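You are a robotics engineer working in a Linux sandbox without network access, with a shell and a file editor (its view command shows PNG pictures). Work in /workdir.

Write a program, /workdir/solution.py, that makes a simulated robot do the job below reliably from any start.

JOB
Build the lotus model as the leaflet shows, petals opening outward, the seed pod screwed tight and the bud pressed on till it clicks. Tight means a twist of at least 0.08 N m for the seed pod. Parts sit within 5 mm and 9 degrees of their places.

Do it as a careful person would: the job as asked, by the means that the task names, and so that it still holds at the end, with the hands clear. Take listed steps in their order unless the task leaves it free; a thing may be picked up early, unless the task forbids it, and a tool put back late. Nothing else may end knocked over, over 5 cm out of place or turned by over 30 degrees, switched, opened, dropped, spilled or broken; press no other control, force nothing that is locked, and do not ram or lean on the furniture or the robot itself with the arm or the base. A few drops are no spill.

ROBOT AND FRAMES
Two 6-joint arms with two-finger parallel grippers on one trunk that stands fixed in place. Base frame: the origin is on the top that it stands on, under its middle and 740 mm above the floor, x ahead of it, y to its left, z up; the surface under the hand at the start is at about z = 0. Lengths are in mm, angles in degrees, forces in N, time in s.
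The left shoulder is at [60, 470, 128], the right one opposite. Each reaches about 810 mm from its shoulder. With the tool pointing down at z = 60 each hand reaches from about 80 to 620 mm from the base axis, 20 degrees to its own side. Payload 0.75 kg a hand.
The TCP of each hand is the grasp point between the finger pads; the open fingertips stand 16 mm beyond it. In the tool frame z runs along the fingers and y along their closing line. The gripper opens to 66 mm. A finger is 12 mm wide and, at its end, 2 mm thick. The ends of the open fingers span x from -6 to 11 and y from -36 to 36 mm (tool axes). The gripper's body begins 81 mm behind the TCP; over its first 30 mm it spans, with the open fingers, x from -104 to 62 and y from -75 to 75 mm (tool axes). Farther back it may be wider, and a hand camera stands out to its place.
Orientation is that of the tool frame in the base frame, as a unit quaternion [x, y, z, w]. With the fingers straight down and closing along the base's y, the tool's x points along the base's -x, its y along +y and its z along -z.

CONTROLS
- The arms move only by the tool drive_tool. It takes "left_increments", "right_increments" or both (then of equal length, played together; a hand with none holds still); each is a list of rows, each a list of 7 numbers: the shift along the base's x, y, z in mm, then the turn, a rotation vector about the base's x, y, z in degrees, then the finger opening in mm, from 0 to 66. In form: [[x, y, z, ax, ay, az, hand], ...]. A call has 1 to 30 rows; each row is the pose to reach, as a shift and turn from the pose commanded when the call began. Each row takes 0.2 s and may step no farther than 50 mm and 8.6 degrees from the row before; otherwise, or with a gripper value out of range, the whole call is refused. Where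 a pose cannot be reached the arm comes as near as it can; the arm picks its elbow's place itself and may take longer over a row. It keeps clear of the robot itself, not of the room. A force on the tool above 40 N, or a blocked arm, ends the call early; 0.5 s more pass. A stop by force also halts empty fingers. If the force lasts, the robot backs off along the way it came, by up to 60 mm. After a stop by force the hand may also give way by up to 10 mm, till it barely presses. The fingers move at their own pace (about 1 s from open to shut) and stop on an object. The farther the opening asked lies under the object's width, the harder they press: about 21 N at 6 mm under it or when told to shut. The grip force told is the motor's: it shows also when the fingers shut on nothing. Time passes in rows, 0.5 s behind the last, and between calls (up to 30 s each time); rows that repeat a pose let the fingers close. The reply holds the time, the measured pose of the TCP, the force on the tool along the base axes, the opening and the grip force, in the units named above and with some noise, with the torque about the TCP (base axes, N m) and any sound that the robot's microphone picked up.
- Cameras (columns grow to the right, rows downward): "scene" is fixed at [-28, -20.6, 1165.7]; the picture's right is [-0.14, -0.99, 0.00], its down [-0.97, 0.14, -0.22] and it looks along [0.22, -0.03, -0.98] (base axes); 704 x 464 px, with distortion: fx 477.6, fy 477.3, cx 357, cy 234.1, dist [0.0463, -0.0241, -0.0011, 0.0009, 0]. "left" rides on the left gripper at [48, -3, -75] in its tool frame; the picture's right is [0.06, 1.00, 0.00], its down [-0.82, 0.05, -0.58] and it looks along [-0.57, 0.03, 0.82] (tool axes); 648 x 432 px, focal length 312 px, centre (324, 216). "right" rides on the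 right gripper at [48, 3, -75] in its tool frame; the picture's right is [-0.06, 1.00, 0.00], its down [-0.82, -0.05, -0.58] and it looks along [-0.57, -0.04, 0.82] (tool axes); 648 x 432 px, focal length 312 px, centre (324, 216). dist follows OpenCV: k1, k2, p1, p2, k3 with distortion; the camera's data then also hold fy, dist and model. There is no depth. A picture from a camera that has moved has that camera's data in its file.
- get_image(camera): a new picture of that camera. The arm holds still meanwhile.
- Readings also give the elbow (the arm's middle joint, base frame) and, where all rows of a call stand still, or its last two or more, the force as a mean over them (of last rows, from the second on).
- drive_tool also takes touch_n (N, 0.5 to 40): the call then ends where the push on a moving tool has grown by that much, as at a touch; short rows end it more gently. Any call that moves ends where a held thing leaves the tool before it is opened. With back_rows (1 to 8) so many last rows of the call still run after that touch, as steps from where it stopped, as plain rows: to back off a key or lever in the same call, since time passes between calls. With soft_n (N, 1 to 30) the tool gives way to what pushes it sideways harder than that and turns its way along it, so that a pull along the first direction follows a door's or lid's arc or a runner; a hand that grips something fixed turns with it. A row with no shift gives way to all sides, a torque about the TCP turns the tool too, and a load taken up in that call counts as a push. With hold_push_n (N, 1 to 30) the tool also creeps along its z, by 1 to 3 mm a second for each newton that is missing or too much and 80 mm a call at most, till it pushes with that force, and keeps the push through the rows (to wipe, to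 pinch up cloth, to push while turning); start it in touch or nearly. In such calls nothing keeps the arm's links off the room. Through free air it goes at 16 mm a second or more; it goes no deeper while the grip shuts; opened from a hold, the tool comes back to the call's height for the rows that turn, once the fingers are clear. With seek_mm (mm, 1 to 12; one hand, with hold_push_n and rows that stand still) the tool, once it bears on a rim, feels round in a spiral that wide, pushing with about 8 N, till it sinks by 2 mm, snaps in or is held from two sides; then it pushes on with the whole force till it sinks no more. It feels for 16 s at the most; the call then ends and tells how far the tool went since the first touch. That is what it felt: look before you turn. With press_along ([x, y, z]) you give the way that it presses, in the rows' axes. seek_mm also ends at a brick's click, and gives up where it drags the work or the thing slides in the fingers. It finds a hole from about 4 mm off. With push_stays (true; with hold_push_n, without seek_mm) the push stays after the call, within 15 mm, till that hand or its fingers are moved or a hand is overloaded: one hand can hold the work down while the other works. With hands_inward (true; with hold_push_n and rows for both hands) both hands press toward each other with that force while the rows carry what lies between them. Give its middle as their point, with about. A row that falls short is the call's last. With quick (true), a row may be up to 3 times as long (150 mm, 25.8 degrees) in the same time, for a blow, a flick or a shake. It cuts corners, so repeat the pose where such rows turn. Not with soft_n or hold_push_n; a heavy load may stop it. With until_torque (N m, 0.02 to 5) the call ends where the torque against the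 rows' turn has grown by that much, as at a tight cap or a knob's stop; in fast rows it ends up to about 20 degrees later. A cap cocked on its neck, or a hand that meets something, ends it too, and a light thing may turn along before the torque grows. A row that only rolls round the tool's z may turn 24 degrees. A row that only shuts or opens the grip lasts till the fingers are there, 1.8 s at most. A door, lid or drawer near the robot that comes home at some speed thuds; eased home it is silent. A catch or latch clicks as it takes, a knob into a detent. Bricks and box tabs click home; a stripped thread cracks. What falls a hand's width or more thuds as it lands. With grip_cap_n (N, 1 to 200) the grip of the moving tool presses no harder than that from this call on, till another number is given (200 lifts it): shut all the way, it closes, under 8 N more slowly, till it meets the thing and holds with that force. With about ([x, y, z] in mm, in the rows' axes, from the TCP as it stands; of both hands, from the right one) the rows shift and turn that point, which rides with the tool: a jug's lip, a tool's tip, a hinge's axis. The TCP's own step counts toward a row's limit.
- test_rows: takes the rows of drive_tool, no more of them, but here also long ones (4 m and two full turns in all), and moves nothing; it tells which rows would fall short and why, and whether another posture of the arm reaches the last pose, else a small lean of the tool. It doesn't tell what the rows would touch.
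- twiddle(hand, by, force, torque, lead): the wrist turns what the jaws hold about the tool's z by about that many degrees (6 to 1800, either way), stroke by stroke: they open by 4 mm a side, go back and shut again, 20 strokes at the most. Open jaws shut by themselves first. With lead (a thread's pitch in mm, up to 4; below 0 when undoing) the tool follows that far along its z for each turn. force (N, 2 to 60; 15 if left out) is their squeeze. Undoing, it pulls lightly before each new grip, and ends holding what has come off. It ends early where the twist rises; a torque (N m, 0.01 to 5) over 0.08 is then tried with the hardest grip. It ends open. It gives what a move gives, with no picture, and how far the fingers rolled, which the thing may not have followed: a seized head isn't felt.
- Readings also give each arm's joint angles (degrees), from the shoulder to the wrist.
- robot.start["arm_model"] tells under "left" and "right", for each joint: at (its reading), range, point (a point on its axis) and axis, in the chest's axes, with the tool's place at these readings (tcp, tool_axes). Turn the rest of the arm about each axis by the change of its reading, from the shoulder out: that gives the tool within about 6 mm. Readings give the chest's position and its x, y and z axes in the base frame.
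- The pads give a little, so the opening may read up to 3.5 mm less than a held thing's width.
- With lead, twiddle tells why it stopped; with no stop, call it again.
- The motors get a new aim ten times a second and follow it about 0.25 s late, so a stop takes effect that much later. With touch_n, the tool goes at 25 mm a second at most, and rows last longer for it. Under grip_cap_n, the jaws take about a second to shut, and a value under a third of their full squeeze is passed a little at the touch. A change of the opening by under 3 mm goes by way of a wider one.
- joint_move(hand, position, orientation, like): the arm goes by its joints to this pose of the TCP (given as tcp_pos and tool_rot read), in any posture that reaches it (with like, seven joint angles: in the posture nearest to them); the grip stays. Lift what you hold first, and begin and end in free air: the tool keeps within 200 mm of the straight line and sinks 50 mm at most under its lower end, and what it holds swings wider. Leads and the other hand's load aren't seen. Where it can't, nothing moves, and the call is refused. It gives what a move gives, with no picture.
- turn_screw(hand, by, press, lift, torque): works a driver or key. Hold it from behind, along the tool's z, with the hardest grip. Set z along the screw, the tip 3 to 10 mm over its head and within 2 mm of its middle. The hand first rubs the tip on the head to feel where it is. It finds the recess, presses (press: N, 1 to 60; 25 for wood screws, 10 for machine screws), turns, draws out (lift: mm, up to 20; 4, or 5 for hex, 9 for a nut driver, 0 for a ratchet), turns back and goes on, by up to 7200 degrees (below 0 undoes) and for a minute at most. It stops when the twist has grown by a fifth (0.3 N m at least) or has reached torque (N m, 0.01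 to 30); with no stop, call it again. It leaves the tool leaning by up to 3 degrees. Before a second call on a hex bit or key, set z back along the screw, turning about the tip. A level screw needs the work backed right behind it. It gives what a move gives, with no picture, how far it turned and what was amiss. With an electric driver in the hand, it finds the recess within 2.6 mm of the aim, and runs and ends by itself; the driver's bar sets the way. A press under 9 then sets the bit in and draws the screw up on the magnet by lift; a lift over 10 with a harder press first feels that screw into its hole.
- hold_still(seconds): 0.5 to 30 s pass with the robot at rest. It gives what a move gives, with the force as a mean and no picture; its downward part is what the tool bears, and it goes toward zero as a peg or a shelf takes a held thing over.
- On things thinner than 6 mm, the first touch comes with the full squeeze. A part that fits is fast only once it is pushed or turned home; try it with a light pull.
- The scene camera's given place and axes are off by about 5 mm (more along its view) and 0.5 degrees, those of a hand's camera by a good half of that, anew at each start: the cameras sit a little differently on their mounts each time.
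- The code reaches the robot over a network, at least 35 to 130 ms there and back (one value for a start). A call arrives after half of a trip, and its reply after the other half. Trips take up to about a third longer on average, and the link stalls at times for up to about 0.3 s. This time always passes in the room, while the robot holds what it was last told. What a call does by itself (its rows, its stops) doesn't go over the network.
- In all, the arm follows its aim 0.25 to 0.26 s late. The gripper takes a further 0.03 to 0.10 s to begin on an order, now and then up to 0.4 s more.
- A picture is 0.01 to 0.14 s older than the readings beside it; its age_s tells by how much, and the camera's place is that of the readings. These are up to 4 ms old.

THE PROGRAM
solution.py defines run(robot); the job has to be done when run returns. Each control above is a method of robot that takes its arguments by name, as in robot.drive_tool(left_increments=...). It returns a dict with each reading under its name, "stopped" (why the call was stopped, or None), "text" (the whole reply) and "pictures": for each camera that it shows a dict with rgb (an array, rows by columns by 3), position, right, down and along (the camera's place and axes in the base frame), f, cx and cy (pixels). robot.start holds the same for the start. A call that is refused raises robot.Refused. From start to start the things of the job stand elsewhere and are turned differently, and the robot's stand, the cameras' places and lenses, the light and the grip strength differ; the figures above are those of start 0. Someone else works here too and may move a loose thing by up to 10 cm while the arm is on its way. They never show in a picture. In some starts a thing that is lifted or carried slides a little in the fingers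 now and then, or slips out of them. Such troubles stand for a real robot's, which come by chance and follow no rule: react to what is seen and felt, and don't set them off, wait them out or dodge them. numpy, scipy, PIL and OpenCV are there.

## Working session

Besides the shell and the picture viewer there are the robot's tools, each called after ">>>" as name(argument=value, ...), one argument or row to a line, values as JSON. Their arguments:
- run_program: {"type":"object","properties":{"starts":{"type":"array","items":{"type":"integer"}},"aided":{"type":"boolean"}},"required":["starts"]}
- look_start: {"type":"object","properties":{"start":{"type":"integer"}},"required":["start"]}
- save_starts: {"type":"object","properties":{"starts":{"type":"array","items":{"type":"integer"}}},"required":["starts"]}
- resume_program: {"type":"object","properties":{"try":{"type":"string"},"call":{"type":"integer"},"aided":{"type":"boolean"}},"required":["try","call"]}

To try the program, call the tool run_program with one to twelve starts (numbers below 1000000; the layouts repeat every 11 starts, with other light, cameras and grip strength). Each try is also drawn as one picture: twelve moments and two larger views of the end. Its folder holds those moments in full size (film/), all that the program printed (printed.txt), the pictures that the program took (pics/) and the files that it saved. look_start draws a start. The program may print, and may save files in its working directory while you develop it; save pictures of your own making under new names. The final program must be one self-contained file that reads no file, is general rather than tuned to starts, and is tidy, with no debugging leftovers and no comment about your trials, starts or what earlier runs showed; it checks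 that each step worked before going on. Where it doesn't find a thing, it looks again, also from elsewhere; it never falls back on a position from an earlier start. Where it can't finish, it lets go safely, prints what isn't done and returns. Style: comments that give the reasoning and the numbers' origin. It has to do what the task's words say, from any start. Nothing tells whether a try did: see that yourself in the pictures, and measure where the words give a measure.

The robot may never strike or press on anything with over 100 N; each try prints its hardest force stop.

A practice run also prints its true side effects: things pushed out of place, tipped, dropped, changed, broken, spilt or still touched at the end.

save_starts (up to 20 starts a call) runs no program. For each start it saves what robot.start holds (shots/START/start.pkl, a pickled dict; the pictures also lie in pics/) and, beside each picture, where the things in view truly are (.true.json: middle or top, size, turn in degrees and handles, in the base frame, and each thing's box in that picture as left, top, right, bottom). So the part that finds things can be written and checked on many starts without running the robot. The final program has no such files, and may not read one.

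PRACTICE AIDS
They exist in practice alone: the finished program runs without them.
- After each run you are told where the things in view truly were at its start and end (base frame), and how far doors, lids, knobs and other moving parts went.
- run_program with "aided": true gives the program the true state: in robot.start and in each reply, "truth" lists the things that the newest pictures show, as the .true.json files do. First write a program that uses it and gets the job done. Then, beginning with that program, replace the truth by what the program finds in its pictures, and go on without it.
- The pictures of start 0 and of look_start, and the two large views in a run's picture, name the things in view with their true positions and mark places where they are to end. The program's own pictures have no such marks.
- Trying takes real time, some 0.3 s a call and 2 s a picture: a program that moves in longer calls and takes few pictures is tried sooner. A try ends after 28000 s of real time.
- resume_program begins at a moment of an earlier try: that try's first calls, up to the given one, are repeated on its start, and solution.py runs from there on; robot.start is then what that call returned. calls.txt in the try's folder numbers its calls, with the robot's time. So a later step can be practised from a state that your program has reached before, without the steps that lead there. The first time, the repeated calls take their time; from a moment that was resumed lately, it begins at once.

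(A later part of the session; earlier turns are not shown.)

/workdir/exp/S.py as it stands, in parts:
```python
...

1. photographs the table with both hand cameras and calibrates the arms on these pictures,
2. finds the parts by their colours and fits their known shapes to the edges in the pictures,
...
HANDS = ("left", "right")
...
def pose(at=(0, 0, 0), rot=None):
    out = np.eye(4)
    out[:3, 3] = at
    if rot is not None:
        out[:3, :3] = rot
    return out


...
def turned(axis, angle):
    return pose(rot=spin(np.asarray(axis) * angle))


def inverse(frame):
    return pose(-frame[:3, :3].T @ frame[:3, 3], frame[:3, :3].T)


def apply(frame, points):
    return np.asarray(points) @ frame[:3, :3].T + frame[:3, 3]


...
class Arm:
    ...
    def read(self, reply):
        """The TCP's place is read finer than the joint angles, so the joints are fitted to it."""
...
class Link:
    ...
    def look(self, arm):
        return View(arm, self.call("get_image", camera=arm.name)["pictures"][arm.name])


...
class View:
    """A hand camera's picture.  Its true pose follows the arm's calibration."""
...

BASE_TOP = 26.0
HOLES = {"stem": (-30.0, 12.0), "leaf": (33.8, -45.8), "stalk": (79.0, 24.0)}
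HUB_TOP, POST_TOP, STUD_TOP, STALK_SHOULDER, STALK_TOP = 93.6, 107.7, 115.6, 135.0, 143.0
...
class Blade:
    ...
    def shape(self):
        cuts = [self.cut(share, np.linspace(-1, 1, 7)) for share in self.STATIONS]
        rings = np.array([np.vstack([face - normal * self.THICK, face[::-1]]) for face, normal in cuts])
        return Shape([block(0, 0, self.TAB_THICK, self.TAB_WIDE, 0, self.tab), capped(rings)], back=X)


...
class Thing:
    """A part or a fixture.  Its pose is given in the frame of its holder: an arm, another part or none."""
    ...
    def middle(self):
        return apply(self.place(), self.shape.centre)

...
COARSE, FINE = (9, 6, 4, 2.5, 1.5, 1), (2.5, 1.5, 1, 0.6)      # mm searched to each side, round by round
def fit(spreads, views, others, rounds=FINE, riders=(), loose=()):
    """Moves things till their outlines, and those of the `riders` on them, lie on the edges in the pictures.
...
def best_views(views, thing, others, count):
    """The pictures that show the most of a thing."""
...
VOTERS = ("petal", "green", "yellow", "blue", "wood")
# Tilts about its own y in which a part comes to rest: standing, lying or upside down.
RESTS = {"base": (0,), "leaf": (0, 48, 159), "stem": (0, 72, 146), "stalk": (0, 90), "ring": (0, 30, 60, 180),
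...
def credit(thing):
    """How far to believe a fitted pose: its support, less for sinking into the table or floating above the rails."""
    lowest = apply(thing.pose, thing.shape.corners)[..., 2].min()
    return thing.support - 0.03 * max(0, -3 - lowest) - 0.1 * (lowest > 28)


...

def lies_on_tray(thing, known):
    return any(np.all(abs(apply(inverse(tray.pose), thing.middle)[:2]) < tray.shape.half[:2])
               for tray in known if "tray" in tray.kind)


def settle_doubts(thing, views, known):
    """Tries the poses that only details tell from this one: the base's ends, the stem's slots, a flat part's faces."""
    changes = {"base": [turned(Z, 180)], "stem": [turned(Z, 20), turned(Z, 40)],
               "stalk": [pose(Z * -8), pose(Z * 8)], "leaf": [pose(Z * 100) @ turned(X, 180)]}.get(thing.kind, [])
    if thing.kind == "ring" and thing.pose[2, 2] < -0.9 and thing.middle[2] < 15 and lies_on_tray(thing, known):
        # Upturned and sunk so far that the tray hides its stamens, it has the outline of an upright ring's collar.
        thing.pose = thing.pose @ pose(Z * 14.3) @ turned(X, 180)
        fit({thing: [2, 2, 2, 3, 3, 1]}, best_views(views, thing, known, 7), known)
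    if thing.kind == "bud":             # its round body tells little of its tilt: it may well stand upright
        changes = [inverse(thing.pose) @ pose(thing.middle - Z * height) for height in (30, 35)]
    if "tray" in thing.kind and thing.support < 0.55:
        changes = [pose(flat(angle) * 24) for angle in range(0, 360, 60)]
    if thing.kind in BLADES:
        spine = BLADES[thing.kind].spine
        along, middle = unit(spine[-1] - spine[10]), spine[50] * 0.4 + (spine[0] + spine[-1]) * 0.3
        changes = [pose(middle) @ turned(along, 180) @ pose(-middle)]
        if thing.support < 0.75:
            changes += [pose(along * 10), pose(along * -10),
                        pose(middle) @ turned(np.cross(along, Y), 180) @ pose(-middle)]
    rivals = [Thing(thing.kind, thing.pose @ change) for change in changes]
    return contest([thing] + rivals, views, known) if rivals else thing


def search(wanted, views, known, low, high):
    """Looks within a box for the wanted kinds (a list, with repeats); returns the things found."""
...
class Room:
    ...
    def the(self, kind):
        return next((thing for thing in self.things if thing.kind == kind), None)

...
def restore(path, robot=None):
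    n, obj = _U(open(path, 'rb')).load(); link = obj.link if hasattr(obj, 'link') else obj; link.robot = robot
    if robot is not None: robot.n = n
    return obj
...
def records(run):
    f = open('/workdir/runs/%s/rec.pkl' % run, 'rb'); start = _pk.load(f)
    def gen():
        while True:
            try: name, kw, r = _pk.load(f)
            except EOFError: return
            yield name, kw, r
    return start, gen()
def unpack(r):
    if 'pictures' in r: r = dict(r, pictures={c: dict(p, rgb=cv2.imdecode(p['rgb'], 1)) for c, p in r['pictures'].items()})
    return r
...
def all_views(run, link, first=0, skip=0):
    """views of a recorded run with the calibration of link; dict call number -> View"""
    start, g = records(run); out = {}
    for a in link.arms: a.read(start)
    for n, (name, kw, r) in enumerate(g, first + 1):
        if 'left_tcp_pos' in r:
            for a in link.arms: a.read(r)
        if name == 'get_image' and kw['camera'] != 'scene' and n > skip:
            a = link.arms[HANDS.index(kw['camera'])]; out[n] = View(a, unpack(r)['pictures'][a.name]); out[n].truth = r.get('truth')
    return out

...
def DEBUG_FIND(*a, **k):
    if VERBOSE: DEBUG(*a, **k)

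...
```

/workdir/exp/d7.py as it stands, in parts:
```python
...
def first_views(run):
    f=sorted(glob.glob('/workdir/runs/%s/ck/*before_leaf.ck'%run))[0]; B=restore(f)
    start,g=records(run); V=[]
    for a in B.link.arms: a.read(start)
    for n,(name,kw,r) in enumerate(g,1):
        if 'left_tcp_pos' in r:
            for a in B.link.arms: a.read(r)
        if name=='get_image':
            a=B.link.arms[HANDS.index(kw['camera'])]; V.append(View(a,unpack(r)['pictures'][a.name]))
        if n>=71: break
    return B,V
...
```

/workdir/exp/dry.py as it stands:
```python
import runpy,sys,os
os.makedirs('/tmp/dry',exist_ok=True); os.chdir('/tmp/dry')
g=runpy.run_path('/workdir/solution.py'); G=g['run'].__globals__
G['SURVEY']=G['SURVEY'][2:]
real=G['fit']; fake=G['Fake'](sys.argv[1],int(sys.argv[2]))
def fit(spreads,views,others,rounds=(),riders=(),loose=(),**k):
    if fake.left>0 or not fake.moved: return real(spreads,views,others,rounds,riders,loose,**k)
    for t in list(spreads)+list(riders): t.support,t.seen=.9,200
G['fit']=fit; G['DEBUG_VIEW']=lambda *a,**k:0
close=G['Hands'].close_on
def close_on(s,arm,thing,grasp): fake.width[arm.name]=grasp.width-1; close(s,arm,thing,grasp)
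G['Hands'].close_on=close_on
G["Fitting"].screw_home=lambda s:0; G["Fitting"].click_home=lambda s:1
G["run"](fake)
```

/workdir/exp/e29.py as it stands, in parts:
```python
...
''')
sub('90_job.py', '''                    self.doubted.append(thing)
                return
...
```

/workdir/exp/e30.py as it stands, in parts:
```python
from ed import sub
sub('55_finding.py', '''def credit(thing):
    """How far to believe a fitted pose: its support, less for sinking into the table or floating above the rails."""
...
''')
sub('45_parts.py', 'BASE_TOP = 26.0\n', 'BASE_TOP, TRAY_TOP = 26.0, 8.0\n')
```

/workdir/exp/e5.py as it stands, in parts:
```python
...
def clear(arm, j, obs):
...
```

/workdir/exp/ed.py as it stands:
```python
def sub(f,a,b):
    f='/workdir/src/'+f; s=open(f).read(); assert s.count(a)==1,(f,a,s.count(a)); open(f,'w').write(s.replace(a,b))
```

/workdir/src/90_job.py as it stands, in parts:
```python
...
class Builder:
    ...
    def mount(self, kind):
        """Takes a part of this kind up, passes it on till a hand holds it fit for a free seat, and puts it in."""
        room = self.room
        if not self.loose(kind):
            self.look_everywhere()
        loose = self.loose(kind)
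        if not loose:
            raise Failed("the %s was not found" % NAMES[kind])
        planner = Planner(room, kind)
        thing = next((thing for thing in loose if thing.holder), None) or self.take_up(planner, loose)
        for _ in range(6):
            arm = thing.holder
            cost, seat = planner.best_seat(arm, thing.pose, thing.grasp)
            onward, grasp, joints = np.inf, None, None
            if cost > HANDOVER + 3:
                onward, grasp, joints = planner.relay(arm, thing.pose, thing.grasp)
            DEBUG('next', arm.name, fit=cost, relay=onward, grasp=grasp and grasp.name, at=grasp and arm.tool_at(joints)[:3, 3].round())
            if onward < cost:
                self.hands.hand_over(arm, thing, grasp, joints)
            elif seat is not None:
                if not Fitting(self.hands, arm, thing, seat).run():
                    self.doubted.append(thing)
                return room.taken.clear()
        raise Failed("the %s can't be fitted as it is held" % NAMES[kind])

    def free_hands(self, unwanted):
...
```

```bash
cd /workdir/exp; export OMP_NUM_THREADS=1 OPENBLAS_NUM_THREADS=1; cat > t136.py <<'EOF'
import S, sys
from S import *
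run='028_start136'
B = restore('/workdir/runs/%s/ck/0149_before_ring.ck' % run)
V = all_views(run, B.link)
things=[t for t in B.room.things if t.kind!='ring']
c0=S.credit
last={}
def cr(t):
    c=c0(t)
    if last.get(id(t))!=t.support: print('      ',t.middle.round(1),t.pose[:3,2].round(2),round(t.support,2),t.seen,round(c,2))
    last[id(t)]=t.support; return c
if len(sys.argv)>1: S.credit=cr; S.DEBUG_FIND=print
R=((153,166),(174,188),(196,210),(218,232))
for lo,hi in (R if len(sys.argv)==1 else [R[int(sys.argv[1])]]):
    views=[v for n,v in V.items() if lo<=n<=hi]
    spot=np.array([340,-170,0.])
    f=search(['ring'],views,things,spot-[170,170,0],spot+[170,170,80])
    print(lo,hi,len(views),[(t.middle.round(1),t.pose[:3,2].round(2),round(t.support,2)) for t in f])
EOF
python3 t136.py 2
```

```text
  spot yellow [ 362. -152.   20.] 0.6556706
       [ 359.6 -148.9   11.7] [-0.13  0.1   0.99] 0.53 169 0.53
       [ 357.  -147.    17.9] [ 0.24 -0.55  0.8 ] 0.46 205 0.46
       [ 361.1 -150.    14.9] [-0.4   0.29  0.87] 0.53 185 0.53
       [ 358.4 -148.6   15.9] [0.91 0.28 0.31] 0.47 170 0.47
       [ 360.8 -147.5   21.9] [-0.69 -0.61  0.39] 0.51 176 0.51
       [ 359.8 -150.3   21. ] [ 0.05  0.06 -1.  ] 0.46 195 0.46
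    options ring 0.53 ring 0.53 ring 0.51 ring 0.47 ring 0.46 ring 0.46
       [ 362.1 -150.1   14.6] [-0.4   0.26  0.88] 0.32 246 0.32
       [ 359.7 -151.    11.8] [-0.16  0.3   0.94] 0.27 205 0.26
       [ 360.9 -147.7   23.9] [-0.72 -0.59  0.37] 0.29 246 0.29
       [ 358.9 -147.7   14.5] [0.91 0.27 0.32] 0.28 197 0.28
       [ 356.5 -146.7   18.2] [ 0.25 -0.52  0.81] 0.27 258 0.27
       [ 361.3 -151.    20.2] [ 0.07  0.11 -0.99] 0.29 256 0.29
    options ring 0.32 ring 0.29 ring 0.29
       [ 362.9 -149.8   15.2] [-0.43  0.24  0.87] 0.31 310 0.31
       [ 361.9 -150.5   19.5] [ 0.07  0.13 -0.99] 0.29 308 0.29
       [ 360.  -146.8   23.8] [-0.73 -0.57  0.36] 0.3 313 0.3
    options ring 0.31
196 210 5 []
```

```bash
cd /workdir/exp; export OMP_NUM_THREADS=1 OPENBLAS_NUM_THREADS=1; python3 - <<'EOF'
from ed import sub
sub('55_finding.py', '''    if thing.kind == "ring" and thing.pose[2, 2] < -0.9 and thing.middle[2] < 15 and lies_on_tray(thing, known):
        # Upturned and sunk so far that the tray hides its stamens, it has the outline of an upright ring's collar.
        thing.pose = thing.pose @ pose(Z * 14.3) @ turned(X, 180)
        fit({thing: [2, 2, 2, 3, 3, 1]}, best_views(views, thing, known, 7), known)
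''', '''    if thing.kind == "ring":
        return standing_ring(thing, views, known)
''')
sub('55_finding.py', '''def lies_on_tray(thing, known):
    return any(np.all(abs(apply(inverse(tray.pose), thing.middle)[:2]) < tray.shape.half[:2])
               for tray in known if "tray" in tray.kind)
''', '''def standing_ring(ring, views, known):
    """The stamens' many edges lead a wide search astray, so the ring is also tried upright on the ground under it."""
    ground = TRAY_TOP * any(np.all(abs(apply(inverse(tray.pose), ring.middle)[:2]) < tray.shape.half[:2])
                            for tray in known if "tray" in tray.kind)
    upright = Thing("ring", pose((*ring.middle[:2], ground)))
    fit({upright: [4, 4, 1, 1.5, 1.5, 1]}, best_views(views, upright, known, 7), known, COARSE[1:] + FINE[-2:])
    DEBUG_FIND('    standing', upright.middle, upright.support, ring.middle, credit(ring))
    # Upturned and sunk so far that a tray hides its stamens, it would share the outline of an upright ring's collar.
    sunk = ring.pose[2, 2] < -0.9 and ring.middle[2] < ground + 6
    return upright if sunk or credit(upright) > credit(ring) else ring
''')
sub('45_parts.py', 'BASE_TOP = 26.0\n', 'BASE_TOP, TRAY_TOP = 26.0, 8.0\n')
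EOF
cd ..; python3 build.py; cd exp; python3 t136.py
cat > t137.py <<'EOF'
import S, sys, glob, os
from S import *
sr=S.standing_ring
def wrapd(ring, views, known):
    out=sr(ring, views, known); return out
S.DEBUG_FIND=lambda *a: print('   ',*[np.round(x,2) if not isinstance(x,str) else x for x in a]) if 'standing' in a[0] else None
for d in sys.argv[1:]:
    run=os.path.basename(d)
    ck=sorted(glob.glob(d+'/ck/*before_leaf.ck'))[0]; n=int(os.path.basename(ck)[:4])
    B=restore(ck); B.room.taken=None
    start,g=records(run); views=[]
    for a in B.link.arms: a.read(start)
    for k,(name,kw,r) in enumerate(g,1):
        if k>n: break
        if 'left_tcp_pos' in r:
            for a in B.link.arms: a.read(r)
        if name=='get_image' and kw['camera']!='scene':
            a=B.link.arms[HANDS.index(kw['camera'])]; views.append(View(a,unpack(r)['pictures'][a.name]))
    ring=B.room.the('ring'); things=[t for t in B.room.things if t.kind!='ring']
    spot=ring.middle*[1,1,0]
    print(run, ring.middle.round(1), ring.pose[:3,2].round(2), round(ring.support,2))
    f=search(['ring'],views,things,spot-[70,70,0],spot+[70,70,80])
    print('      ->',[(t.middle.round(1),t.pose[:3,2].round(2),round(t.support,2)) for t in f],flush=True)
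EOF
python3 t137.py ../runs/028_start13[3-8] > /tmp/a.txt & python3 t137.py ../runs/028_start139 ../runs/028_start14* > /tmp/b.txt; wait; cat /tmp/a.txt /tmp/b.txt
```

```text
153 166 5 [(array([ 356.9, -147.8,   18.8]), array([-0., -0.,  1.]), 0.61)]
174 188 5 [(array([ 356.3, -147.8,   18.9]), array([-0.01,  0.  ,  1.  ]), 0.65)]
196 210 5 [(array([ 357.4, -147.4,   18.9]), array([-0.,  0.,  1.]), 0.66)]
218 232 5 [(array([ 356.5, -148.6,   18.7]), array([-0.,  0.,  1.]), 0.63)]
028_start133 [ 172.8 -319.5   11.6] [0.01 0.02 1.  ] 0.66
        standing [ 172.83 -319.44   11.61] 0.66 [ 172.8  -319.47   11.54] 0.66
      -> [(array([ 172.8, -319.5,   11.5]), array([0.01, 0.01, 1.  ]), 0.66)]
028_start134 [ 104.3 -208.    12. ] [-0.02  0.    1.  ] 0.48
        standing [ 104.2  -208.     11.87] 0.46 [ 104.28 -207.94   12.06] 0.48
      -> [(array([ 104.3, -207.9,   12.1]), array([-0.02,  0.01,  1.  ]), 0.48)]
028_start135 [471.5 -57.4   9.4] [0. 0. 1.] 0.67
        standing [471.43 -57.44   9.61] 0.67 [471.54 -57.43   9.41] 0.68
      -> [(array([471.5, -57.4,   9.4]), array([ 0., -0.,  1.]), 0.68)]
028_start136 [ 323.9 -204.2   18.6] [-0.  0.  1.] 0.65
        standing [ 323.92 -204.27   18.84] 0.65 [ 323.93 -204.22   18.66] 0.64
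      -> [(array([ 323.9, -204.3,   18.8]), array([-0.01,  0.01,  1.  ]), 0.65)]
028_start137 [ 527.  -206.8   13. ] [-0.02 -0.01  1.  ] 0.5
        standing [ 526.96 -206.76   13.08] 0.52 [ 527.03 -206.77   12.98] 0.51
      -> [(array([ 527. , -206.8,   13.1]), array([-0.01, -0.01,  1.  ]), 0.52)]
028_start138 [ 531.6 -309.9   10.6] [-0.01 -0.    1.  ] 0.68
        standing [ 531.51 -309.9    10.72] 0.67 [ 531.55 -309.9    10.59] 0.68
      -> [(array([ 531.5, -309.9,   10.6]), array([-0.01, -0.  ,  1.  ]), 0.68)]
028_start139 [ 238.8 -289.    16.6] [-0.41  0.01  0.91] 0.59
        standing [ 237.77 -289.28   13.83] 0.38 [ 238.88 -289.11   16.42] 0.6
      -> [(array([ 238.9, -289.1,   16.4]), array([-0.4 ,  0.02,  0.92]), 0.6)]
028_start140 [ 591.1 -283.    10.9] [-0.02 -0.01  1.  ] 0.56
        standing [ 590.94 -283.05   11.07] 0.58 [ 590.97 -283.16   11.01] 0.57
      -> [(array([ 590.9, -283. ,   11.1]), array([-0.01, -0.01,  1.  ]), 0.58)]
028_start141 [ 567.4 -319.6   10.2] [-0.01  0.    1.  ] 0.7
        standing [ 567.24 -319.52   10.48] 0.69 [ 567.34 -319.53   10.32] 0.69
      -> [(array([ 567.3, -319.5,   10.3]), array([-0., -0.,  1.]), 0.69)]
028_start142 [ 186.6 -325.8   11.4] [-0.01  0.01  1.  ] 0.68
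        standing [ 186.56 -325.76   11.36] 0.69 [ 186.56 -325.79   11.41] 0.7
      -> [(array([ 186.6, -325.8,   11.4]), array([-0.01,  0.01,  1.  ]), 0.7)]
028_start143 [ 300.9 -334.    18.4] [-0.    0.01  1.  ] 0.68
        standing [ 300.89 -333.99   18.5 ] 0.67 [ 300.9  -333.96   18.39] 0.71
      -> [(array([ 300.9, -334. ,   18.4]), array([-0.  ,  0.01,  1.  ]), 0.71)]
```

```bash
cd /workdir/exp; export OMP_NUM_THREADS=1 OPENBLAS_NUM_THREADS=1; python3 - <<'EOF'
from ed import sub
sub('90_job.py', '''                return room.taken.clear()
''', '''                room.taken.clear()
                return
''')
EOF
cd ..; python3 build.py final; python3 exp/lint.py; awk 'length>120' solution.py; cp solution.py exp/final029.py; python3 build.py exp/full.py; cp solution.py exp/sol029.py; cd exp; timeout 550 python3 dry.py 009_start11 63 2>&1 | tail -8; df -h /workdir | tail -1
```

```text
unused global run
undefined []
words {'runs', 'run'}
Not done: the bud is pressed on but was not heard to click.
/dev/vda        252G   65G   17G  80% /
```

>>> run_program(
  starts=[144,145,146,147,148,149,150,151,152,153,154],
)

```text
start 144: the program ran to its end; ended at 1753 s after 1042 calls; force stops 0; side effects: none; picture: runs/029_start144/film.png
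truly, at the start (base frame, mm): blue pond base middle [315.0, 46.0, 13.0], turned -89.0 degrees; flower stem middle [415.0, 285.0, 66.0], turned -96.0 degrees; large petal middle [357.0, 527.0, 7.0], turned -68.0 degrees; large petal middle [369.0, 402.0, 25.0], turned 37.0 degrees; large petal middle [188.0, 388.0, 3.0], turned -119.0 degrees; large petal middle [552.0, 415.0, 3.0], turned -69.0 degrees; large petal middle [209.0, 495.0, 6.0], turned -29.0 degrees; large petal middle [123.0, 34.0, 3.0], turned -4.0 degrees; small petal middle [464.0, -369.0, 10.0], turned 138.0 degrees; small petal middle [482.0, -40.0, 3.0], turned -34.0 degrees; small petal middle [326.0, -440.0, 3.0], turned -34.0 degrees; small petal middle [477.0, -198.0, 9.0], turned 154.0 degrees; small petal middle [425.0, -138.0, 32.0], turned 157.0 degrees; small petal middle [395.0, -241.0, 18.0], turned -102.0 degrees; yellow stamen ring middle [165.0, -320.0, 12.0], turned 25.0 degrees; bud stalk middle [441.0, -245.0, 84.0], turned -90.0 degrees
truly, at the end (base frame, mm): blue pond base middle [315.0, 46.0, 13.0], turned -89.0 degrees; flower stem middle [326.0, 77.0, 64.0], turned 151.0 degrees; large petal middle [297.0, 25.0, 117.0], turned -119.0 degrees; large petal middle [385.0, 77.0, 117.0], turned 1.0 degrees; large petal middle [296.0, 128.0, 117.0], turned 121.0 degrees; large petal middle [267.0, 76.0, 117.0], turned -179.0 degrees; large petal middle [355.0, 128.0, 117.0], turned 61.0 degrees; large petal middle [356.0, 25.0, 117.0], turned -59.0 degrees; small petal middle [297.0, 60.0, 124.0], turned -149.0 degrees; small petal middle [355.0, 60.0, 124.0], turned -29.0 degrees; small petal middle [297.0, 93.0, 124.0], turned 151.0 degrees; small petal middle [327.0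, 43.0, 124.0], turned -89.0 degrees; small petal middle [326.0, 110.0, 124.0], turned 91.0 degrees; small petal middle [355.0, 94.0, 124.0], turned 31.0 degrees; yellow stamen ring middle [326.0, 76.0, 112.0], turned -101.0 degrees; bud stalk middle [340.0, -32.0, 78.0], turned -85.0 degrees
The lotus is built.

start 145: the program ran to its end; ended at 1755 s after 1060 calls; force stops 0; side effects: none; picture: runs/029_start145/film.png
truly, at the start (base frame, mm): blue pond base middle [307.0, -27.0, 13.0], turned -90.0 degrees; flower stem middle [183.0, -22.0, 58.0], turned -92.0 degrees; large petal middle [177.0, 359.0, 3.0], turned -17.0 degrees; large petal middle [287.0, 116.0, 11.0], turned -115.0 degrees; large petal middle [124.0, 161.0, 3.0], turned -10.0 degrees; large petal middle [432.0, 385.0, 11.0], turned 118.0 degrees; large petal middle [480.0, 97.0, 3.0], turned 93.0 degrees; large petal middle [164.0, 284.0, 3.0], turned -166.0 degrees; small petal middle [341.0, -516.0, 3.0], turned 82.0 degrees; small petal middle [288.0, -189.0, 11.0], turned -81.0 degrees; small petal middle [206.0, -460.0, 3.0], turned 85.0 degrees; small petal middle [278.0, -494.0, 3.0], turned -4.0 degrees; small petal middle [399.0, -358.0, 11.0], turned 87.0 degrees; small petal middle [492.0, -396.0, 7.0], turned -176.0 degrees; yellow stamen ring middle [98.0, -210.0, 12.0], turned -4.0 degrees; bud stalk middle [441.0, -345.0, 84.0], turned -90.0 degrees
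truly, at the end (base frame, mm): blue pond base middle [307.0, -27.0, 13.0], turned -90.0 degrees; flower stem middle [319.0, 3.0, 64.0], turned 150.0 degrees; large petal middle [349.0, 55.0, 117.0], turned 60.0 degrees; large petal middle [349.0, -48.0, 117.0], turned -60.0 degrees; large petal middle [379.0, 3.0, 117.0], turned 0.0 degrees; large petal middle [291.0, -49.0, 117.0], turned -120.0 degrees; large petal middle [260.0, 3.0, 117.0], turned -180.0 degrees; large petal middle [289.0, 54.0, 117.0], turned 120.0 degrees; small petal middle [290.0, 19.0, 124.0], turned 150.0 degrees; small petal middle [320.0, -30.0, 124.0], turned -90.0 degrees; small petal middle [291.0, -14.0, 124.0], turned -150.0 degrees; small petal middle [348.0, 20.0, 124.0], turned 30.0 degrees; small petal middle [348.0, -14.0, 124.0], turned -30.0 degrees; small petal middle [319.0, 36.0, 124.0], turned 90.0 degrees; yellow stamen ring middle [319.0, 3.0, 112.0], turned 102.0 degrees; bud stalk middle [331.0, -106.0, 78.0], turned -122.0 degrees
The lotus is built.

start 146: the program ran to its end; ended at 1762 s after 1022 calls; force stops 0; side effects: none; picture: runs/029_start146/film.png
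truly, at the start (base frame, mm): blue pond base middle [293.0, 44.0, 13.0], turned -87.0 degrees; flower stem middle [461.0, 124.0, 58.0], turned -115.0 degrees; large petal middle [210.0, 390.0, 7.0], turned 26.0 degrees; large petal middle [194.0, 282.0, 3.0], turned -74.0 degrees; large petal middle [366.0, 216.0, 11.0], turned -33.0 degrees; large petal middle [325.0, 556.0, 3.0], turned 107.0 degrees; large petal middle [340.0, 327.0, 18.0], turned 166.0 degrees; large petal middle [456.0, 538.0, 3.0], turned 70.0 degrees; small petal middle [461.0, 12.0, 3.0], turned 143.0 degrees; small petal middle [446.0, -401.0, 3.0], turned -158.0 degrees; small petal middle [249.0, -111.0, 11.0], turned -158.0 degrees; small petal middle [189.0, -247.0, 3.0], turned 78.0 degrees; small petal middle [435.0, -283.0, 11.0], turned -4.0 degrees; small petal middle [493.0, -278.0, 3.0], turned 100.0 degrees; yellow stamen ring middle [472.0, -52.0, 12.0], turned -151.0 degrees; bud stalk middle [441.0, -245.0, 84.0], turned -90.0 degrees
truly, at the end (base frame, mm): blue pond base middle [293.0, 44.0, 13.0], turned -87.0 degrees; flower stem middle [304.0, 75.0, 64.0], turned 152.0 degrees; large petal middle [272.0, 125.0, 117.0], turned 122.0 degrees; large petal middle [245.0, 72.0, 117.0], turned -178.0 degrees; large petal middle [336.0, 24.0, 117.0], turned -58.0 degrees; large petal middle [332.0, 127.0, 117.0], turned 62.0 degrees; large petal middle [276.0, 22.0, 117.0], turned -118.0 degrees; large petal middle [363.0, 77.0, 117.0], turned 2.0 degrees; small petal middle [334.0, 61.0, 124.0], turned -28.0 degrees; small petal middle [332.0, 93.0, 124.0], turned 32.0 degrees; small petal middle [275.0, 90.0, 124.0], turned 152.0 degrees; small petal middle [302.0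, 108.0, 124.0], turned 92.0 degrees; small petal middle [276.0, 57.0, 124.0], turned -148.0 degrees; small petal middle [304.0, 41.0, 124.0], turned -88.0 degrees; yellow stamen ring middle [304.0, 75.0, 112.0], turned -109.0 degrees; bud stalk middle [321.0, -34.0, 78.0], turned -80.0 degrees
The lotus is built.

start 147: the program ran to its end; ended at 1683 s after 976 calls; force stops 0; side effects: none; picture: runs/029_start147/film.png
truly, at the start (base frame, mm): blue pond base middle [375.0, 80.0, 13.0], turned 176.0 degrees; flower stem middle [413.0, 233.0, 70.0], turned -90.0 degrees; large petal middle [324.0, 460.0, 11.0], turned 109.0 degrees; large petal middle [166.0, 239.0, 3.0], turned -129.0 degrees; large petal middle [320.0, 222.0, 11.0], turned -56.0 degrees; large petal middle [445.0, 459.0, 11.0], turned 73.0 degrees; large petal middle [165.0, 346.0, 3.0], turned 36.0 degrees; large petal middle [486.0, 308.0, 3.0], turned 65.0 degrees; small petal middle [367.0, -442.0, 3.0], turned 70.0 degrees; small petal middle [226.0, -236.0, 6.0], turned 106.0 degrees; small petal middle [435.0, -202.0, 11.0], turned -38.0 degrees; small petal middle [217.0, -57.0, 3.0], turned 159.0 degrees; small petal middle [220.0, -328.0, 6.0], turned 174.0 degrees; small petal middle [236.0, -131.0, 7.0], turned 58.0 degrees; yellow stamen ring middle [326.0, -201.0, 20.0], turned -126.0 degrees; bud stalk middle [441.0, -245.0, 84.0], turned -90.0 degrees
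truly, at the end (base frame, mm): blue pond base middle [375.0, 82.0, 13.0], turned 177.0 degrees; flower stem middle [404.0, 68.0, 64.0], turned -3.0 degrees; large petal middle [407.0, 128.0, 117.0], turned 87.0 degrees; large petal middle [351.0, 41.0, 117.0], turned -153.0 degrees; large petal middle [401.0, 9.0, 117.0], turned -93.0 degrees; large petal middle [354.0, 101.0, 117.0], turned 147.0 degrees; large petal middle [454.0, 36.0, 117.0], turned -33.0 degrees; large petal middle [457.0, 95.0, 117.0], turned 27.0 degrees; small petal middle [437.0, 67.0, 124.0], turned -3.0 degrees; small petal middle [386.0, 40.0, 124.0], turned -123.0 degrees; small petal middle [420.0, 39.0, 124.0], turned -63.0 degrees; small petal middle [371.0, 70.0, 124.0], turned 177.0 degrees; small petal middle [389.0, 98.0, 124.0], turned 117.0 degrees; small petal middle [422.0, 96.0, 124.0], turned 57.0 degrees; yellow stamen ring middle [404.0, 69.0, 112.0], turned -69.0 degrees; bud stalk middle [295.0, 62.0, 78.0], turned -55.0 degrees
The lotus is built.

start 148: the program ran to its end; ended at 1859 s after 1023 calls; force stops 0; side effects: none; picture: runs/029_start148/film.png
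truly, at the start (base frame, mm): blue pond base middle [274.0, 93.0, 13.0], turned 175.0 degrees; flower stem middle [463.0, 104.0, 58.0], turned 78.0 degrees; large petal middle [205.0, 341.0, 3.0], turned -145.0 degrees; large petal middle [200.0, 555.0, 3.0], turned 62.0 degrees; large petal middle [412.0, 233.0, 31.0], turned 151.0 degrees; large petal middle [388.0, 321.0, 21.0], turned 0.0 degrees; large petal middle [490.0, 373.0, 6.0], turned -8.0 degrees; large petal middle [324.0, 589.0, 3.0], turned 33.0 degrees; small petal middle [462.0, -409.0, 3.0], turned -53.0 degrees; small petal middle [217.0, -327.0, 3.0], turned 71.0 degrees; small petal middle [337.0, -406.0, 3.0], turned -5.0 degrees; small petal middle [187.0, -174.0, 3.0], turned 175.0 degrees; small petal middle [312.0, -72.0, 10.0], turned -133.0 degrees; small petal middle [488.0, -325.0, 6.0], turned -25.0 degrees; yellow stamen ring middle [523.0, -212.0, 12.0], turned 122.0 degrees; bud stalk middle [441.0, -245.0, 84.0], turned -90.0 degrees
truly, at the end (base frame, mm): blue pond base middle [274.0, 93.0, 13.0], turned 175.0 degrees; flower stem middle [302.0, 79.0, 64.0], turned -126.0 degrees; large petal middle [254.0, 114.0, 117.0], turned 144.0 degrees; large petal middle [357.0, 103.0, 117.0], turned 24.0 degrees; large petal middle [296.0, 20.0, 117.0], turned -96.0 degrees; large petal middle [350.0, 44.0, 117.0], turned -36.0 degrees; large petal middle [248.0, 55.0, 117.0], turned -156.0 degrees; large petal middle [309.0, 138.0, 117.0], turned 84.0 degrees; small petal middle [289.0, 109.0, 124.0], turned 114.0 degrees; small petal middle [316.0, 48.0, 124.0], turned -66.0 degrees; small petal middle [335.0, 75.0, 124.0], turned -6.0 degrees; small petal middle [322.0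, 106.0, 124.0], turned 54.0 degrees; small petal middle [283.0, 52.0, 124.0], turned -126.0 degrees; small petal middle [269.0, 82.0, 124.0], turned 174.0 degrees; yellow stamen ring middle [303.0, 79.0, 112.0], turned 99.0 degrees; bud stalk middle [193.0, 76.0, 78.0], turned -14.0 degrees
The lotus is built.

start 149: the program ran to its end; ended at 1714 s after 1019 calls; force stops 0; side effects: none; picture: runs/029_start149/film.png
truly, at the start (base frame, mm): blue pond base middle [328.0, -40.0, 13.0], turned -90.0 degrees; flower stem middle [495.0, 368.0, 58.0], turned -153.0 degrees; large petal middle [187.0, 118.0, 3.0], turned -100.0 degrees; large petal middle [237.0, 455.0, 3.0], turned 179.0 degrees; large petal middle [433.0, 56.0, 3.0], turned -13.0 degrees; large petal middle [126.0, 299.0, 3.0], turned -23.0 degrees; large petal middle [409.0, 431.0, 6.0], turned 98.0 degrees; large petal middle [425.0, 257.0, 11.0], turned 83.0 degrees; small petal middle [448.0, -164.0, 9.0], turned -128.0 degrees; small petal middle [199.0, -77.0, 3.0], turned 148.0 degrees; small petal middle [341.0, -289.0, 11.0], turned -136.0 degrees; small petal middle [204.0, -334.0, 3.0], turned -77.0 degrees; small petal middle [449.0, -457.0, 10.0], turned -163.0 degrees; small petal middle [380.0, -500.0, 7.0], turned 109.0 degrees; yellow stamen ring middle [522.0, -313.0, 12.0], turned -90.0 degrees; bud stalk middle [441.0, -345.0, 84.0], turned -90.0 degrees
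truly, at the end (base frame, mm): blue pond base middle [328.0, -41.0, 13.0], turned -90.0 degrees; flower stem middle [340.0, -11.0, 64.0], turned 89.0 degrees; large petal middle [310.0, -62.0, 117.0], turned -121.0 degrees; large petal middle [371.0, 40.0, 117.0], turned 59.0 degrees; large petal middle [370.0, -63.0, 117.0], turned -61.0 degrees; large petal middle [400.0, -11.0, 117.0], turned -1.0 degrees; large petal middle [281.0, -10.0, 117.0], turned 179.0 degrees; large petal middle [311.0, 41.0, 117.0], turned 119.0 degrees; small petal middle [369.0, -28.0, 124.0], turned -31.0 degrees; small petal middle [312.0, 6.0, 124.0], turned 149.0 degrees; small petal middle [369.0, 5.0, 124.0], turned 29.0 degrees; small petal middle [341.0, 22.0, 124.0], turned 89.0 degrees; small petal middle [311.0, -27.0, 124.0], turned -151.0 degrees; small petal middle [340.0, -44.0, 124.0], turned -91.0 degrees; yellow stamen ring middle [340.0, -11.0, 112.0], turned -27.0 degrees; bud stalk middle [352.0, -120.0, 78.0], turned -69.0 degrees
The lotus is built.

start 150: the program ran to its end; ended at 1708 s after 1001 calls; force stops 0; side effects: none; picture: runs/029_start150/film.png
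truly, at the start (base frame, mm): blue pond base middle [393.0, 67.0, 13.0], turned -3.0 degrees; flower stem middle [413.0, 233.0, 70.0], turned -90.0 degrees; large petal middle [530.0, 561.0, 3.0], turned 119.0 degrees; large petal middle [531.0, 377.0, 3.0], turned 134.0 degrees; large petal middle [337.0, 201.0, 10.0], turned -101.0 degrees; large petal middle [333.0, 601.0, 3.0], turned 75.0 degrees; large petal middle [396.0, 349.0, 18.0], turned 19.0 degrees; large petal middle [199.0, 380.0, 3.0], turned -120.0 degrees; small petal middle [313.0, -239.0, 11.0], turned -88.0 degrees; small petal middle [226.0, 48.0, 3.0], turned 122.0 degrees; small petal middle [498.0, -225.0, 6.0], turned -169.0 degrees; small petal middle [333.0, -165.0, 11.0], turned -179.0 degrees; small petal middle [212.0, -369.0, 6.0], turned 29.0 degrees; small petal middle [198.0, -201.0, 3.0], turned -61.0 degrees; yellow stamen ring middle [232.0, -290.0, 16.0], turned 21.0 degrees; bud stalk middle [441.0, -245.0, 84.0], turned -90.0 degrees
truly, at the end (base frame, mm): blue pond base middle [392.0, 67.0, 13.0], turned -3.0 degrees; flower stem middle [363.0, 80.0, 64.0], turned -122.0 degrees; large petal middle [310.0, 53.0, 117.0], turned -152.0 degrees; large petal middle [313.0, 112.0, 117.0], turned 148.0 degrees; large petal middle [361.0, 20.0, 117.0], turned -92.0 degrees; large petal middle [366.0, 139.0, 117.0], turned 88.0 degrees; large petal middle [413.0, 48.0, 117.0], turned -32.0 degrees; large petal middle [416.0, 108.0, 117.0], turned 28.0 degrees; small petal middle [378.0, 50.0, 124.0], turned -62.0 degrees; small petal middle [345.0, 52.0, 124.0], turned -122.0 degrees; small petal middle [348.0, 109.0, 124.0], turned 118.0 degrees; small petal middle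 [381.0, 108.0, 124.0], turned 58.0 degrees; small petal middle [396.0, 79.0, 124.0], turned -2.0 degrees; small petal middle [330.0, 81.0, 124.0], turned 178.0 degrees; yellow stamen ring middle [363.0, 80.0, 112.0], turned -77.0 degrees; bud stalk middle [472.0, 87.0, 78.0], turned -137.0 degrees
The lotus is built.

start 151: the program ran to its end; ended at 1648 s after 984 calls; force stops 0; side effects: none; picture: runs/029_start151/film.png
truly, at the start (base frame, mm): blue pond base middle [375.0, 59.0, 13.0], turned -19.0 degrees; flower stem middle [454.0, 504.0, 58.0], turned -89.0 degrees; large petal middle [341.0, 593.0, 3.0], turned -58.0 degrees; large petal middle [300.0, 386.0, 41.0], turned 0.0 degrees; large petal middle [330.0, 277.0, 11.0], turned -85.0 degrees; large petal middle [197.0, 283.0, 3.0], turned -127.0 degrees; large petal middle [202.0, 376.0, 3.0], turned -154.0 degrees; large petal middle [459.0, 222.0, 9.0], turned -135.0 degrees; small petal middle [203.0, 68.0, 3.0], turned -23.0 degrees; small petal middle [211.0, -286.0, 3.0], turned -55.0 degrees; small petal middle [402.0, -94.0, 12.0], turned -26.0 degrees; small petal middle [387.0, -396.0, 8.0], turned 72.0 degrees; small petal middle [272.0, -400.0, 3.0], turned -34.0 degrees; small petal middle [393.0, -291.0, 19.0], turned 105.0 degrees; yellow stamen ring middle [593.0, -286.0, 12.0], turned -87.0 degrees; bud stalk middle [441.0, -245.0, 84.0], turned -90.0 degrees
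truly, at the end (base frame, mm): blue pond base middle [375.0, 59.0, 13.0], turned -19.0 degrees; flower stem middle [351.0, 80.0, 64.0], turned -79.0 degrees; large petal middle [369.0, 137.0, 117.0], turned 72.0 degrees; large petal middle [292.0, 69.0, 117.0], turned -169.0 degrees; large petal middle [332.0, 24.0, 117.0], turned -108.0 degrees; large petal middle [311.0, 125.0, 117.0], turned 131.0 degrees; large petal middle [409.0, 92.0, 117.0], turned 11.0 degrees; large petal middle [390.0, 36.0, 117.0], turned -49.0 degrees; small petal middle [326.0, 58.0, 124.0], turned -139.0 degrees; small petal middle [344.0, 113.0, 124.0], turned 101.0 degrees; small petal middle [357.0, 48.0, 124.0], turned -79.0 degrees; small petal middle [319.0, 91.0, 124.0], turned 162.0 degrees; small petal middle [375.0, 102.0, 124.0], turned 41.0 degrees; small petal middle [382.0, 70.0, 124.0], turned -18.0 degrees; yellow stamen ring middle [350.0, 80.0, 112.0], turned -111.0 degrees; bud stalk middle [457.0, 56.0, 78.0], turned -37.0 degrees
The lotus is built.

start 152: the program ran to its end; ended at 1727 s after 1045 calls; force stops 0; side effects: none; picture: runs/029_start152/film.png
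truly, at the start (base frame, mm): blue pond base middle [340.0, -36.0, 13.0], turned -91.0 degrees; flower stem middle [512.0, 284.0, 58.0], turned -164.0 degrees; large petal middle [187.0, 214.0, 3.0], turned 82.0 degrees; large petal middle [298.0, 143.0, 11.0], turned -7.0 degrees; large petal middle [232.0, 395.0, 4.0], turned -105.0 degrees; large petal middle [178.0, 107.0, 3.0], turned 103.0 degrees; large petal middle [418.0, 263.0, 11.0], turned 50.0 degrees; small petal middle [276.0, -237.0, 11.0], turned 144.0 degrees; small petal middle [314.0, -157.0, 21.0], turned 65.0 degrees; small petal middle [425.0, -445.0, 11.0], turned -92.0 degrees; small petal middle [503.0, -346.0, 3.0], turned -5.0 degrees; small petal middle [339.0, -532.0, 3.0], turned 33.0 degrees; small petal middle [222.0, -434.0, 3.0], turned -90.0 degrees; yellow stamen ring middle [567.0, -321.0, 12.0], turned 157.0 degrees; bud stalk middle [441.0, -345.0, 84.0], turned -90.0 degrees; round lotus leaf middle [411.0, -227.0, 45.0], turned -90.0 degrees
truly, at the end (base frame, mm): blue pond base middle [327.0, -19.0, 13.0], turned -85.0 degrees; flower stem middle [336.0, 12.0, 64.0], turned 95.0 degrees; large petal middle [311.0, -42.0, 117.0], turned -115.0 degrees; large petal middle [370.0, -36.0, 117.0], turned -55.0 degrees; large petal middle [361.0, 66.0, 117.0], turned 65.0 degrees; large petal middle [395.0, 17.0, 117.0], turned 5.0 degrees; large petal middle [277.0, 7.0, 117.0], turned -175.0 degrees; large petal middle [302.0, 61.0, 117.0], turned 125.0 degrees; small petal middle [306.0, 26.0, 124.0], turned 155.0 degrees; small petal middle [366.0, -2.0, 124.0], turned -25.0 degrees; small petal middle [333.0, 45.0, 124.0], turned 95.0 degrees; small petal middle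 [309.0, -7.0, 124.0], turned -145.0 degrees; small petal middle [339.0, -21.0, 124.0], turned -85.0 degrees; small petal middle [363.0, 31.0, 124.0], turned 35.0 degrees; yellow stamen ring middle [336.0, 12.0, 112.0], turned -172.0 degrees; bud stalk middle [358.0, -95.0, 78.0], turned -131.0 degrees
The lotus is built.

start 153: the program ran to its end; ended at 1757 s after 1036 calls; force stops 0; side effects: none; picture: runs/029_start153/film.png
truly, at the start (base frame, mm): blue pond base middle [355.0, 0.0, 13.0], turned -87.0 degrees; flower stem middle [368.0, 186.0, 66.0], turned -172.0 degrees; large petal middle [592.0, 357.0, 3.0], turned 114.0 degrees; large petal middle [299.0, 364.0, 12.0], turned -92.0 degrees; large petal middle [221.0, 47.0, 3.0], turned 99.0 degrees; large petal middle [487.0, 518.0, 3.0], turned 159.0 degrees; large petal middle [471.0, 360.0, 9.0], turned 125.0 degrees; large petal middle [263.0, 154.0, 11.0], turned -122.0 degrees; small petal middle [321.0, -280.0, 13.0], turned 112.0 degrees; small petal middle [183.0, -160.0, 3.0], turned 66.0 degrees; small petal middle [490.0, -56.0, 3.0], turned 143.0 degrees; small petal middle [295.0, -223.0, 11.0], turned -134.0 degrees; small petal middle [212.0, -227.0, 7.0], turned 2.0 degrees; yellow stamen ring middle [188.0, -327.0, 12.0], turned -77.0 degrees; bud stalk middle [441.0, -295.0, 84.0], turned -90.0 degrees; round lotus leaf middle [411.0, -177.0, 45.0], turned -90.0 degrees
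truly, at the end (base frame, mm): blue pond base middle [355.0, 0.0, 13.0], turned -87.0 degrees; flower stem middle [366.0, 30.0, 64.0], turned 94.0 degrees; large petal middle [332.0, 80.0, 117.0], turned 124.0 degrees; large petal middle [425.0, 35.0, 117.0], turned 4.0 degrees; large petal middle [399.0, -19.0, 117.0], turned -56.0 degrees; large petal middle [392.0, 84.0, 117.0], turned 64.0 degrees; large petal middle [307.0, 26.0, 117.0], turned -176.0 degrees; large petal middle [340.0, -23.0, 117.0], turned -116.0 degrees; small petal middle [338.0, 12.0, 124.0], turned -146.0 degrees; small petal middle [336.0, 45.0, 124.0], turned 154.0 degrees; small petal middle [369.0, -3.0, 124.0], turned -86.0 degrees; small petal middle [396.0, 16.0, 124.0], turned -26.0 degrees; small petal middle [393.0, 49.0, 124.0], turned 34.0 degrees; small petal middle [364.0, 64.0, 124.0], turned 94.0 degrees; yellow stamen ring middle [366.0, 31.0, 112.0], turned -171.0 degrees; bud stalk middle [384.0, -78.0, 78.0], turned -92.0 degrees
The lotus is built.

start 154: the program ran to its end; ended at 1738 s after 1036 calls; force stops 0; side effects: none; picture: runs/029_start154/film.png
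truly, at the start (base frame, mm): blue pond base middle [216.0, -109.0, 13.0], turned 16.0 degrees; flower stem middle [363.0, 83.0, 70.0], turned -90.0 degrees; large petal middle [179.0, 48.0, 7.0], turned 43.0 degrees; large petal middle [496.0, 258.0, 3.0], turned -68.0 degrees; large petal middle [315.0, 163.0, 25.0], turned -19.0 degrees; large petal middle [420.0, 359.0, 3.0], turned 1.0 degrees; large petal middle [55.0, 322.0, 3.0], turned 43.0 degrees; large petal middle [149.0, 143.0, 3.0], turned 65.0 degrees; small petal middle [394.0, -452.0, 10.0], turned -171.0 degrees; small petal middle [450.0, -350.0, 3.0], turned 29.0 degrees; small petal middle [226.0, -535.0, 5.0], turned 142.0 degrees; small petal middle [292.0, -498.0, 19.0], turned -112.0 degrees; small petal middle [282.0, -593.0, 3.0], turned -42.0 degrees; small petal middle [356.0, -573.0, 3.0], turned 142.0 degrees; yellow stamen ring middle [300.0, -332.0, 20.0], turned 25.0 degrees; bud stalk middle [391.0, -395.0, 84.0], turned -90.0 degrees
truly, at the end (base frame, mm): blue pond base middle [216.0, -109.0, 13.0], turned 16.0 degrees; flower stem middle [184.0, -106.0, 64.0], turned -163.0 degrees; large petal middle [200.0, -163.0, 117.0], turned -73.0 degrees; large petal middle [143.0, -148.0, 117.0], turned -134.0 degrees; large petal middle [126.0, -92.0, 117.0], turned 167.0 degrees; large petal middle [225.0, -63.0, 117.0], turned 46.0 degrees; large petal middle [167.0, -49.0, 117.0], turned 107.0 degrees; large petal middle [242.0, -120.0, 117.0], turned -13.0 degrees; small petal middle [160.0, -83.0, 124.0], turned 136.0 degrees; small petal middle [152.0, -115.0, 124.0], turned -163.0 degrees; small petal middle [208.0, -129.0, 124.0], turned -43.0 degrees; small petal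 middle [191.0, -73.0, 124.0], turned 77.0 degrees; small petal middle [176.0, -138.0, 124.0], turned -103.0 degrees; small petal middle [216.0, -96.0, 124.0], turned 17.0 degrees; yellow stamen ring middle [184.0, -106.0, 112.0], turned -54.0 degrees; bud stalk middle [286.0, -64.0, 78.0], turned -69.0 degrees
The lotus is built.
```

```bash
cd /workdir; cat exp/over.sh; bash exp/over.sh 029 2>&1 | cut -c1-190 | head -120
```

```text
#!/bin/bash
# over.sh 024 : troubles, twist, sounds and pecks of each start of a run
cd /workdir
for d in $(ls -vd runs/$1_start*); do echo "== ${d#*start}: $(tail -1 $d/printed.txt)"; grep -E "TROUBLE|push [lr]|failed|Trace|Error" $d/log.txt | sed 's/where=.*//' | cut -c1-170
echo "   $(grep -E "^ *[0-9]+ +[0-9]+ +twiddle" $d/log.txt | sed 's/.*twiddle//' | sort | uniq -c | tr -s ' \n' ' ') $(grep -oE "'heard': '[^']*'" $d/log.txt | sort | uniq -c | tr -s ' \n' ' ') pecks>2: $(awk '/ peck /{n=$4} / sits /{if (n>1) {printf "%s:%d ", $4, n+1}; n=0}' $d/log.txt) inspects $(grep -c 'inspect base' $d/log.txt)"; done
== 144: The lotus is built.
 592  1022 TROUBLE the fingers did not get round the large petal 
 846  1425 TROUBLE the fingers did not get round the small petal 
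    1 the twist at the wrist rose to the torque asked for   1 'heard': 'snap'  pecks>2:  inspects 4
== 145: The lotus is built.
 346   632 TROUBLE a move was cut short (stopped in row 6 (left hand): the held thing left the tool; the commanded pose is now the measured one) 
 370   674 TROUBLE a move was cut short (stopped in row 11 (left hand): the held thing left the tool; the commanded pose is now the measured one) 
 903  1508 TROUBLE the fingers did not get round the small petal 
    1 the twist at the wrist rose to the torque asked for   1 'heard': 'snap' 1 'heard': 'thud'  pecks>2: stem:3  inspects 3
== 146: The lotus is built.
    1 the twist at the wrist rose to the torque asked for   1 'heard': 'snap'  pecks>2: leaf:5 ring:4  inspects 3
== 147: The lotus is built.
 769  1338 TROUBLE the small petal is not where it was 
    1 the twist at the wrist rose to the torque asked for   1 'heard': 'snap'  pecks>2:  inspects 1
== 148: The lotus is built.
    1 the twist at the wrist rose to the torque asked for   1 'heard': 'snap'  pecks>2:  inspects 4
== 149: The lotus is built.
 618  1062 TROUBLE the small petal has shifted in the hand 
 676  1154 TROUBLE the small petal is not where it was 
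 795  1354 TROUBLE the small petal has shifted in the hand 
    1 the twist at the wrist rose to the torque asked for   1 'heard': 'snap'  pecks>2: large:3  inspects 1
== 150: The lotus is built.
    1 the twist at the wrist rose to the torque asked for   1 'heard': 'snap'  pecks>2:  inspects 2
== 151: The lotus is built.
 780  1330 TROUBLE the small petal is not where it was 
 854  1449 TROUBLE no free way for the left arm 
    1 the twist at the wrist rose to the torque asked for   1 'heard': 'snap'  pecks>2: stalk:4  inspects 3
== 152: The lotus is built.
 609  1037 TROUBLE the small petal is not where it was 
 949  1574   fitting failed 
 952  1584 TROUBLE the right arm is at the end of its range 
    1 the twist at the wrist rose to the torque asked for   1 'heard': 'snap'  pecks>2:  inspects 3
== 153: The lotus is built.
    1 the arm has no room for the strokes 1 the twist at the wrist rose to the torque asked for   1 'heard': 'snap'  pecks>2: ring:3  inspects 5
== 154: The lotus is built.
    1 the twist at the wrist rose to the torque asked for   1 'heard': 'snap'  pecks>2: bud:4  inspects 4
```

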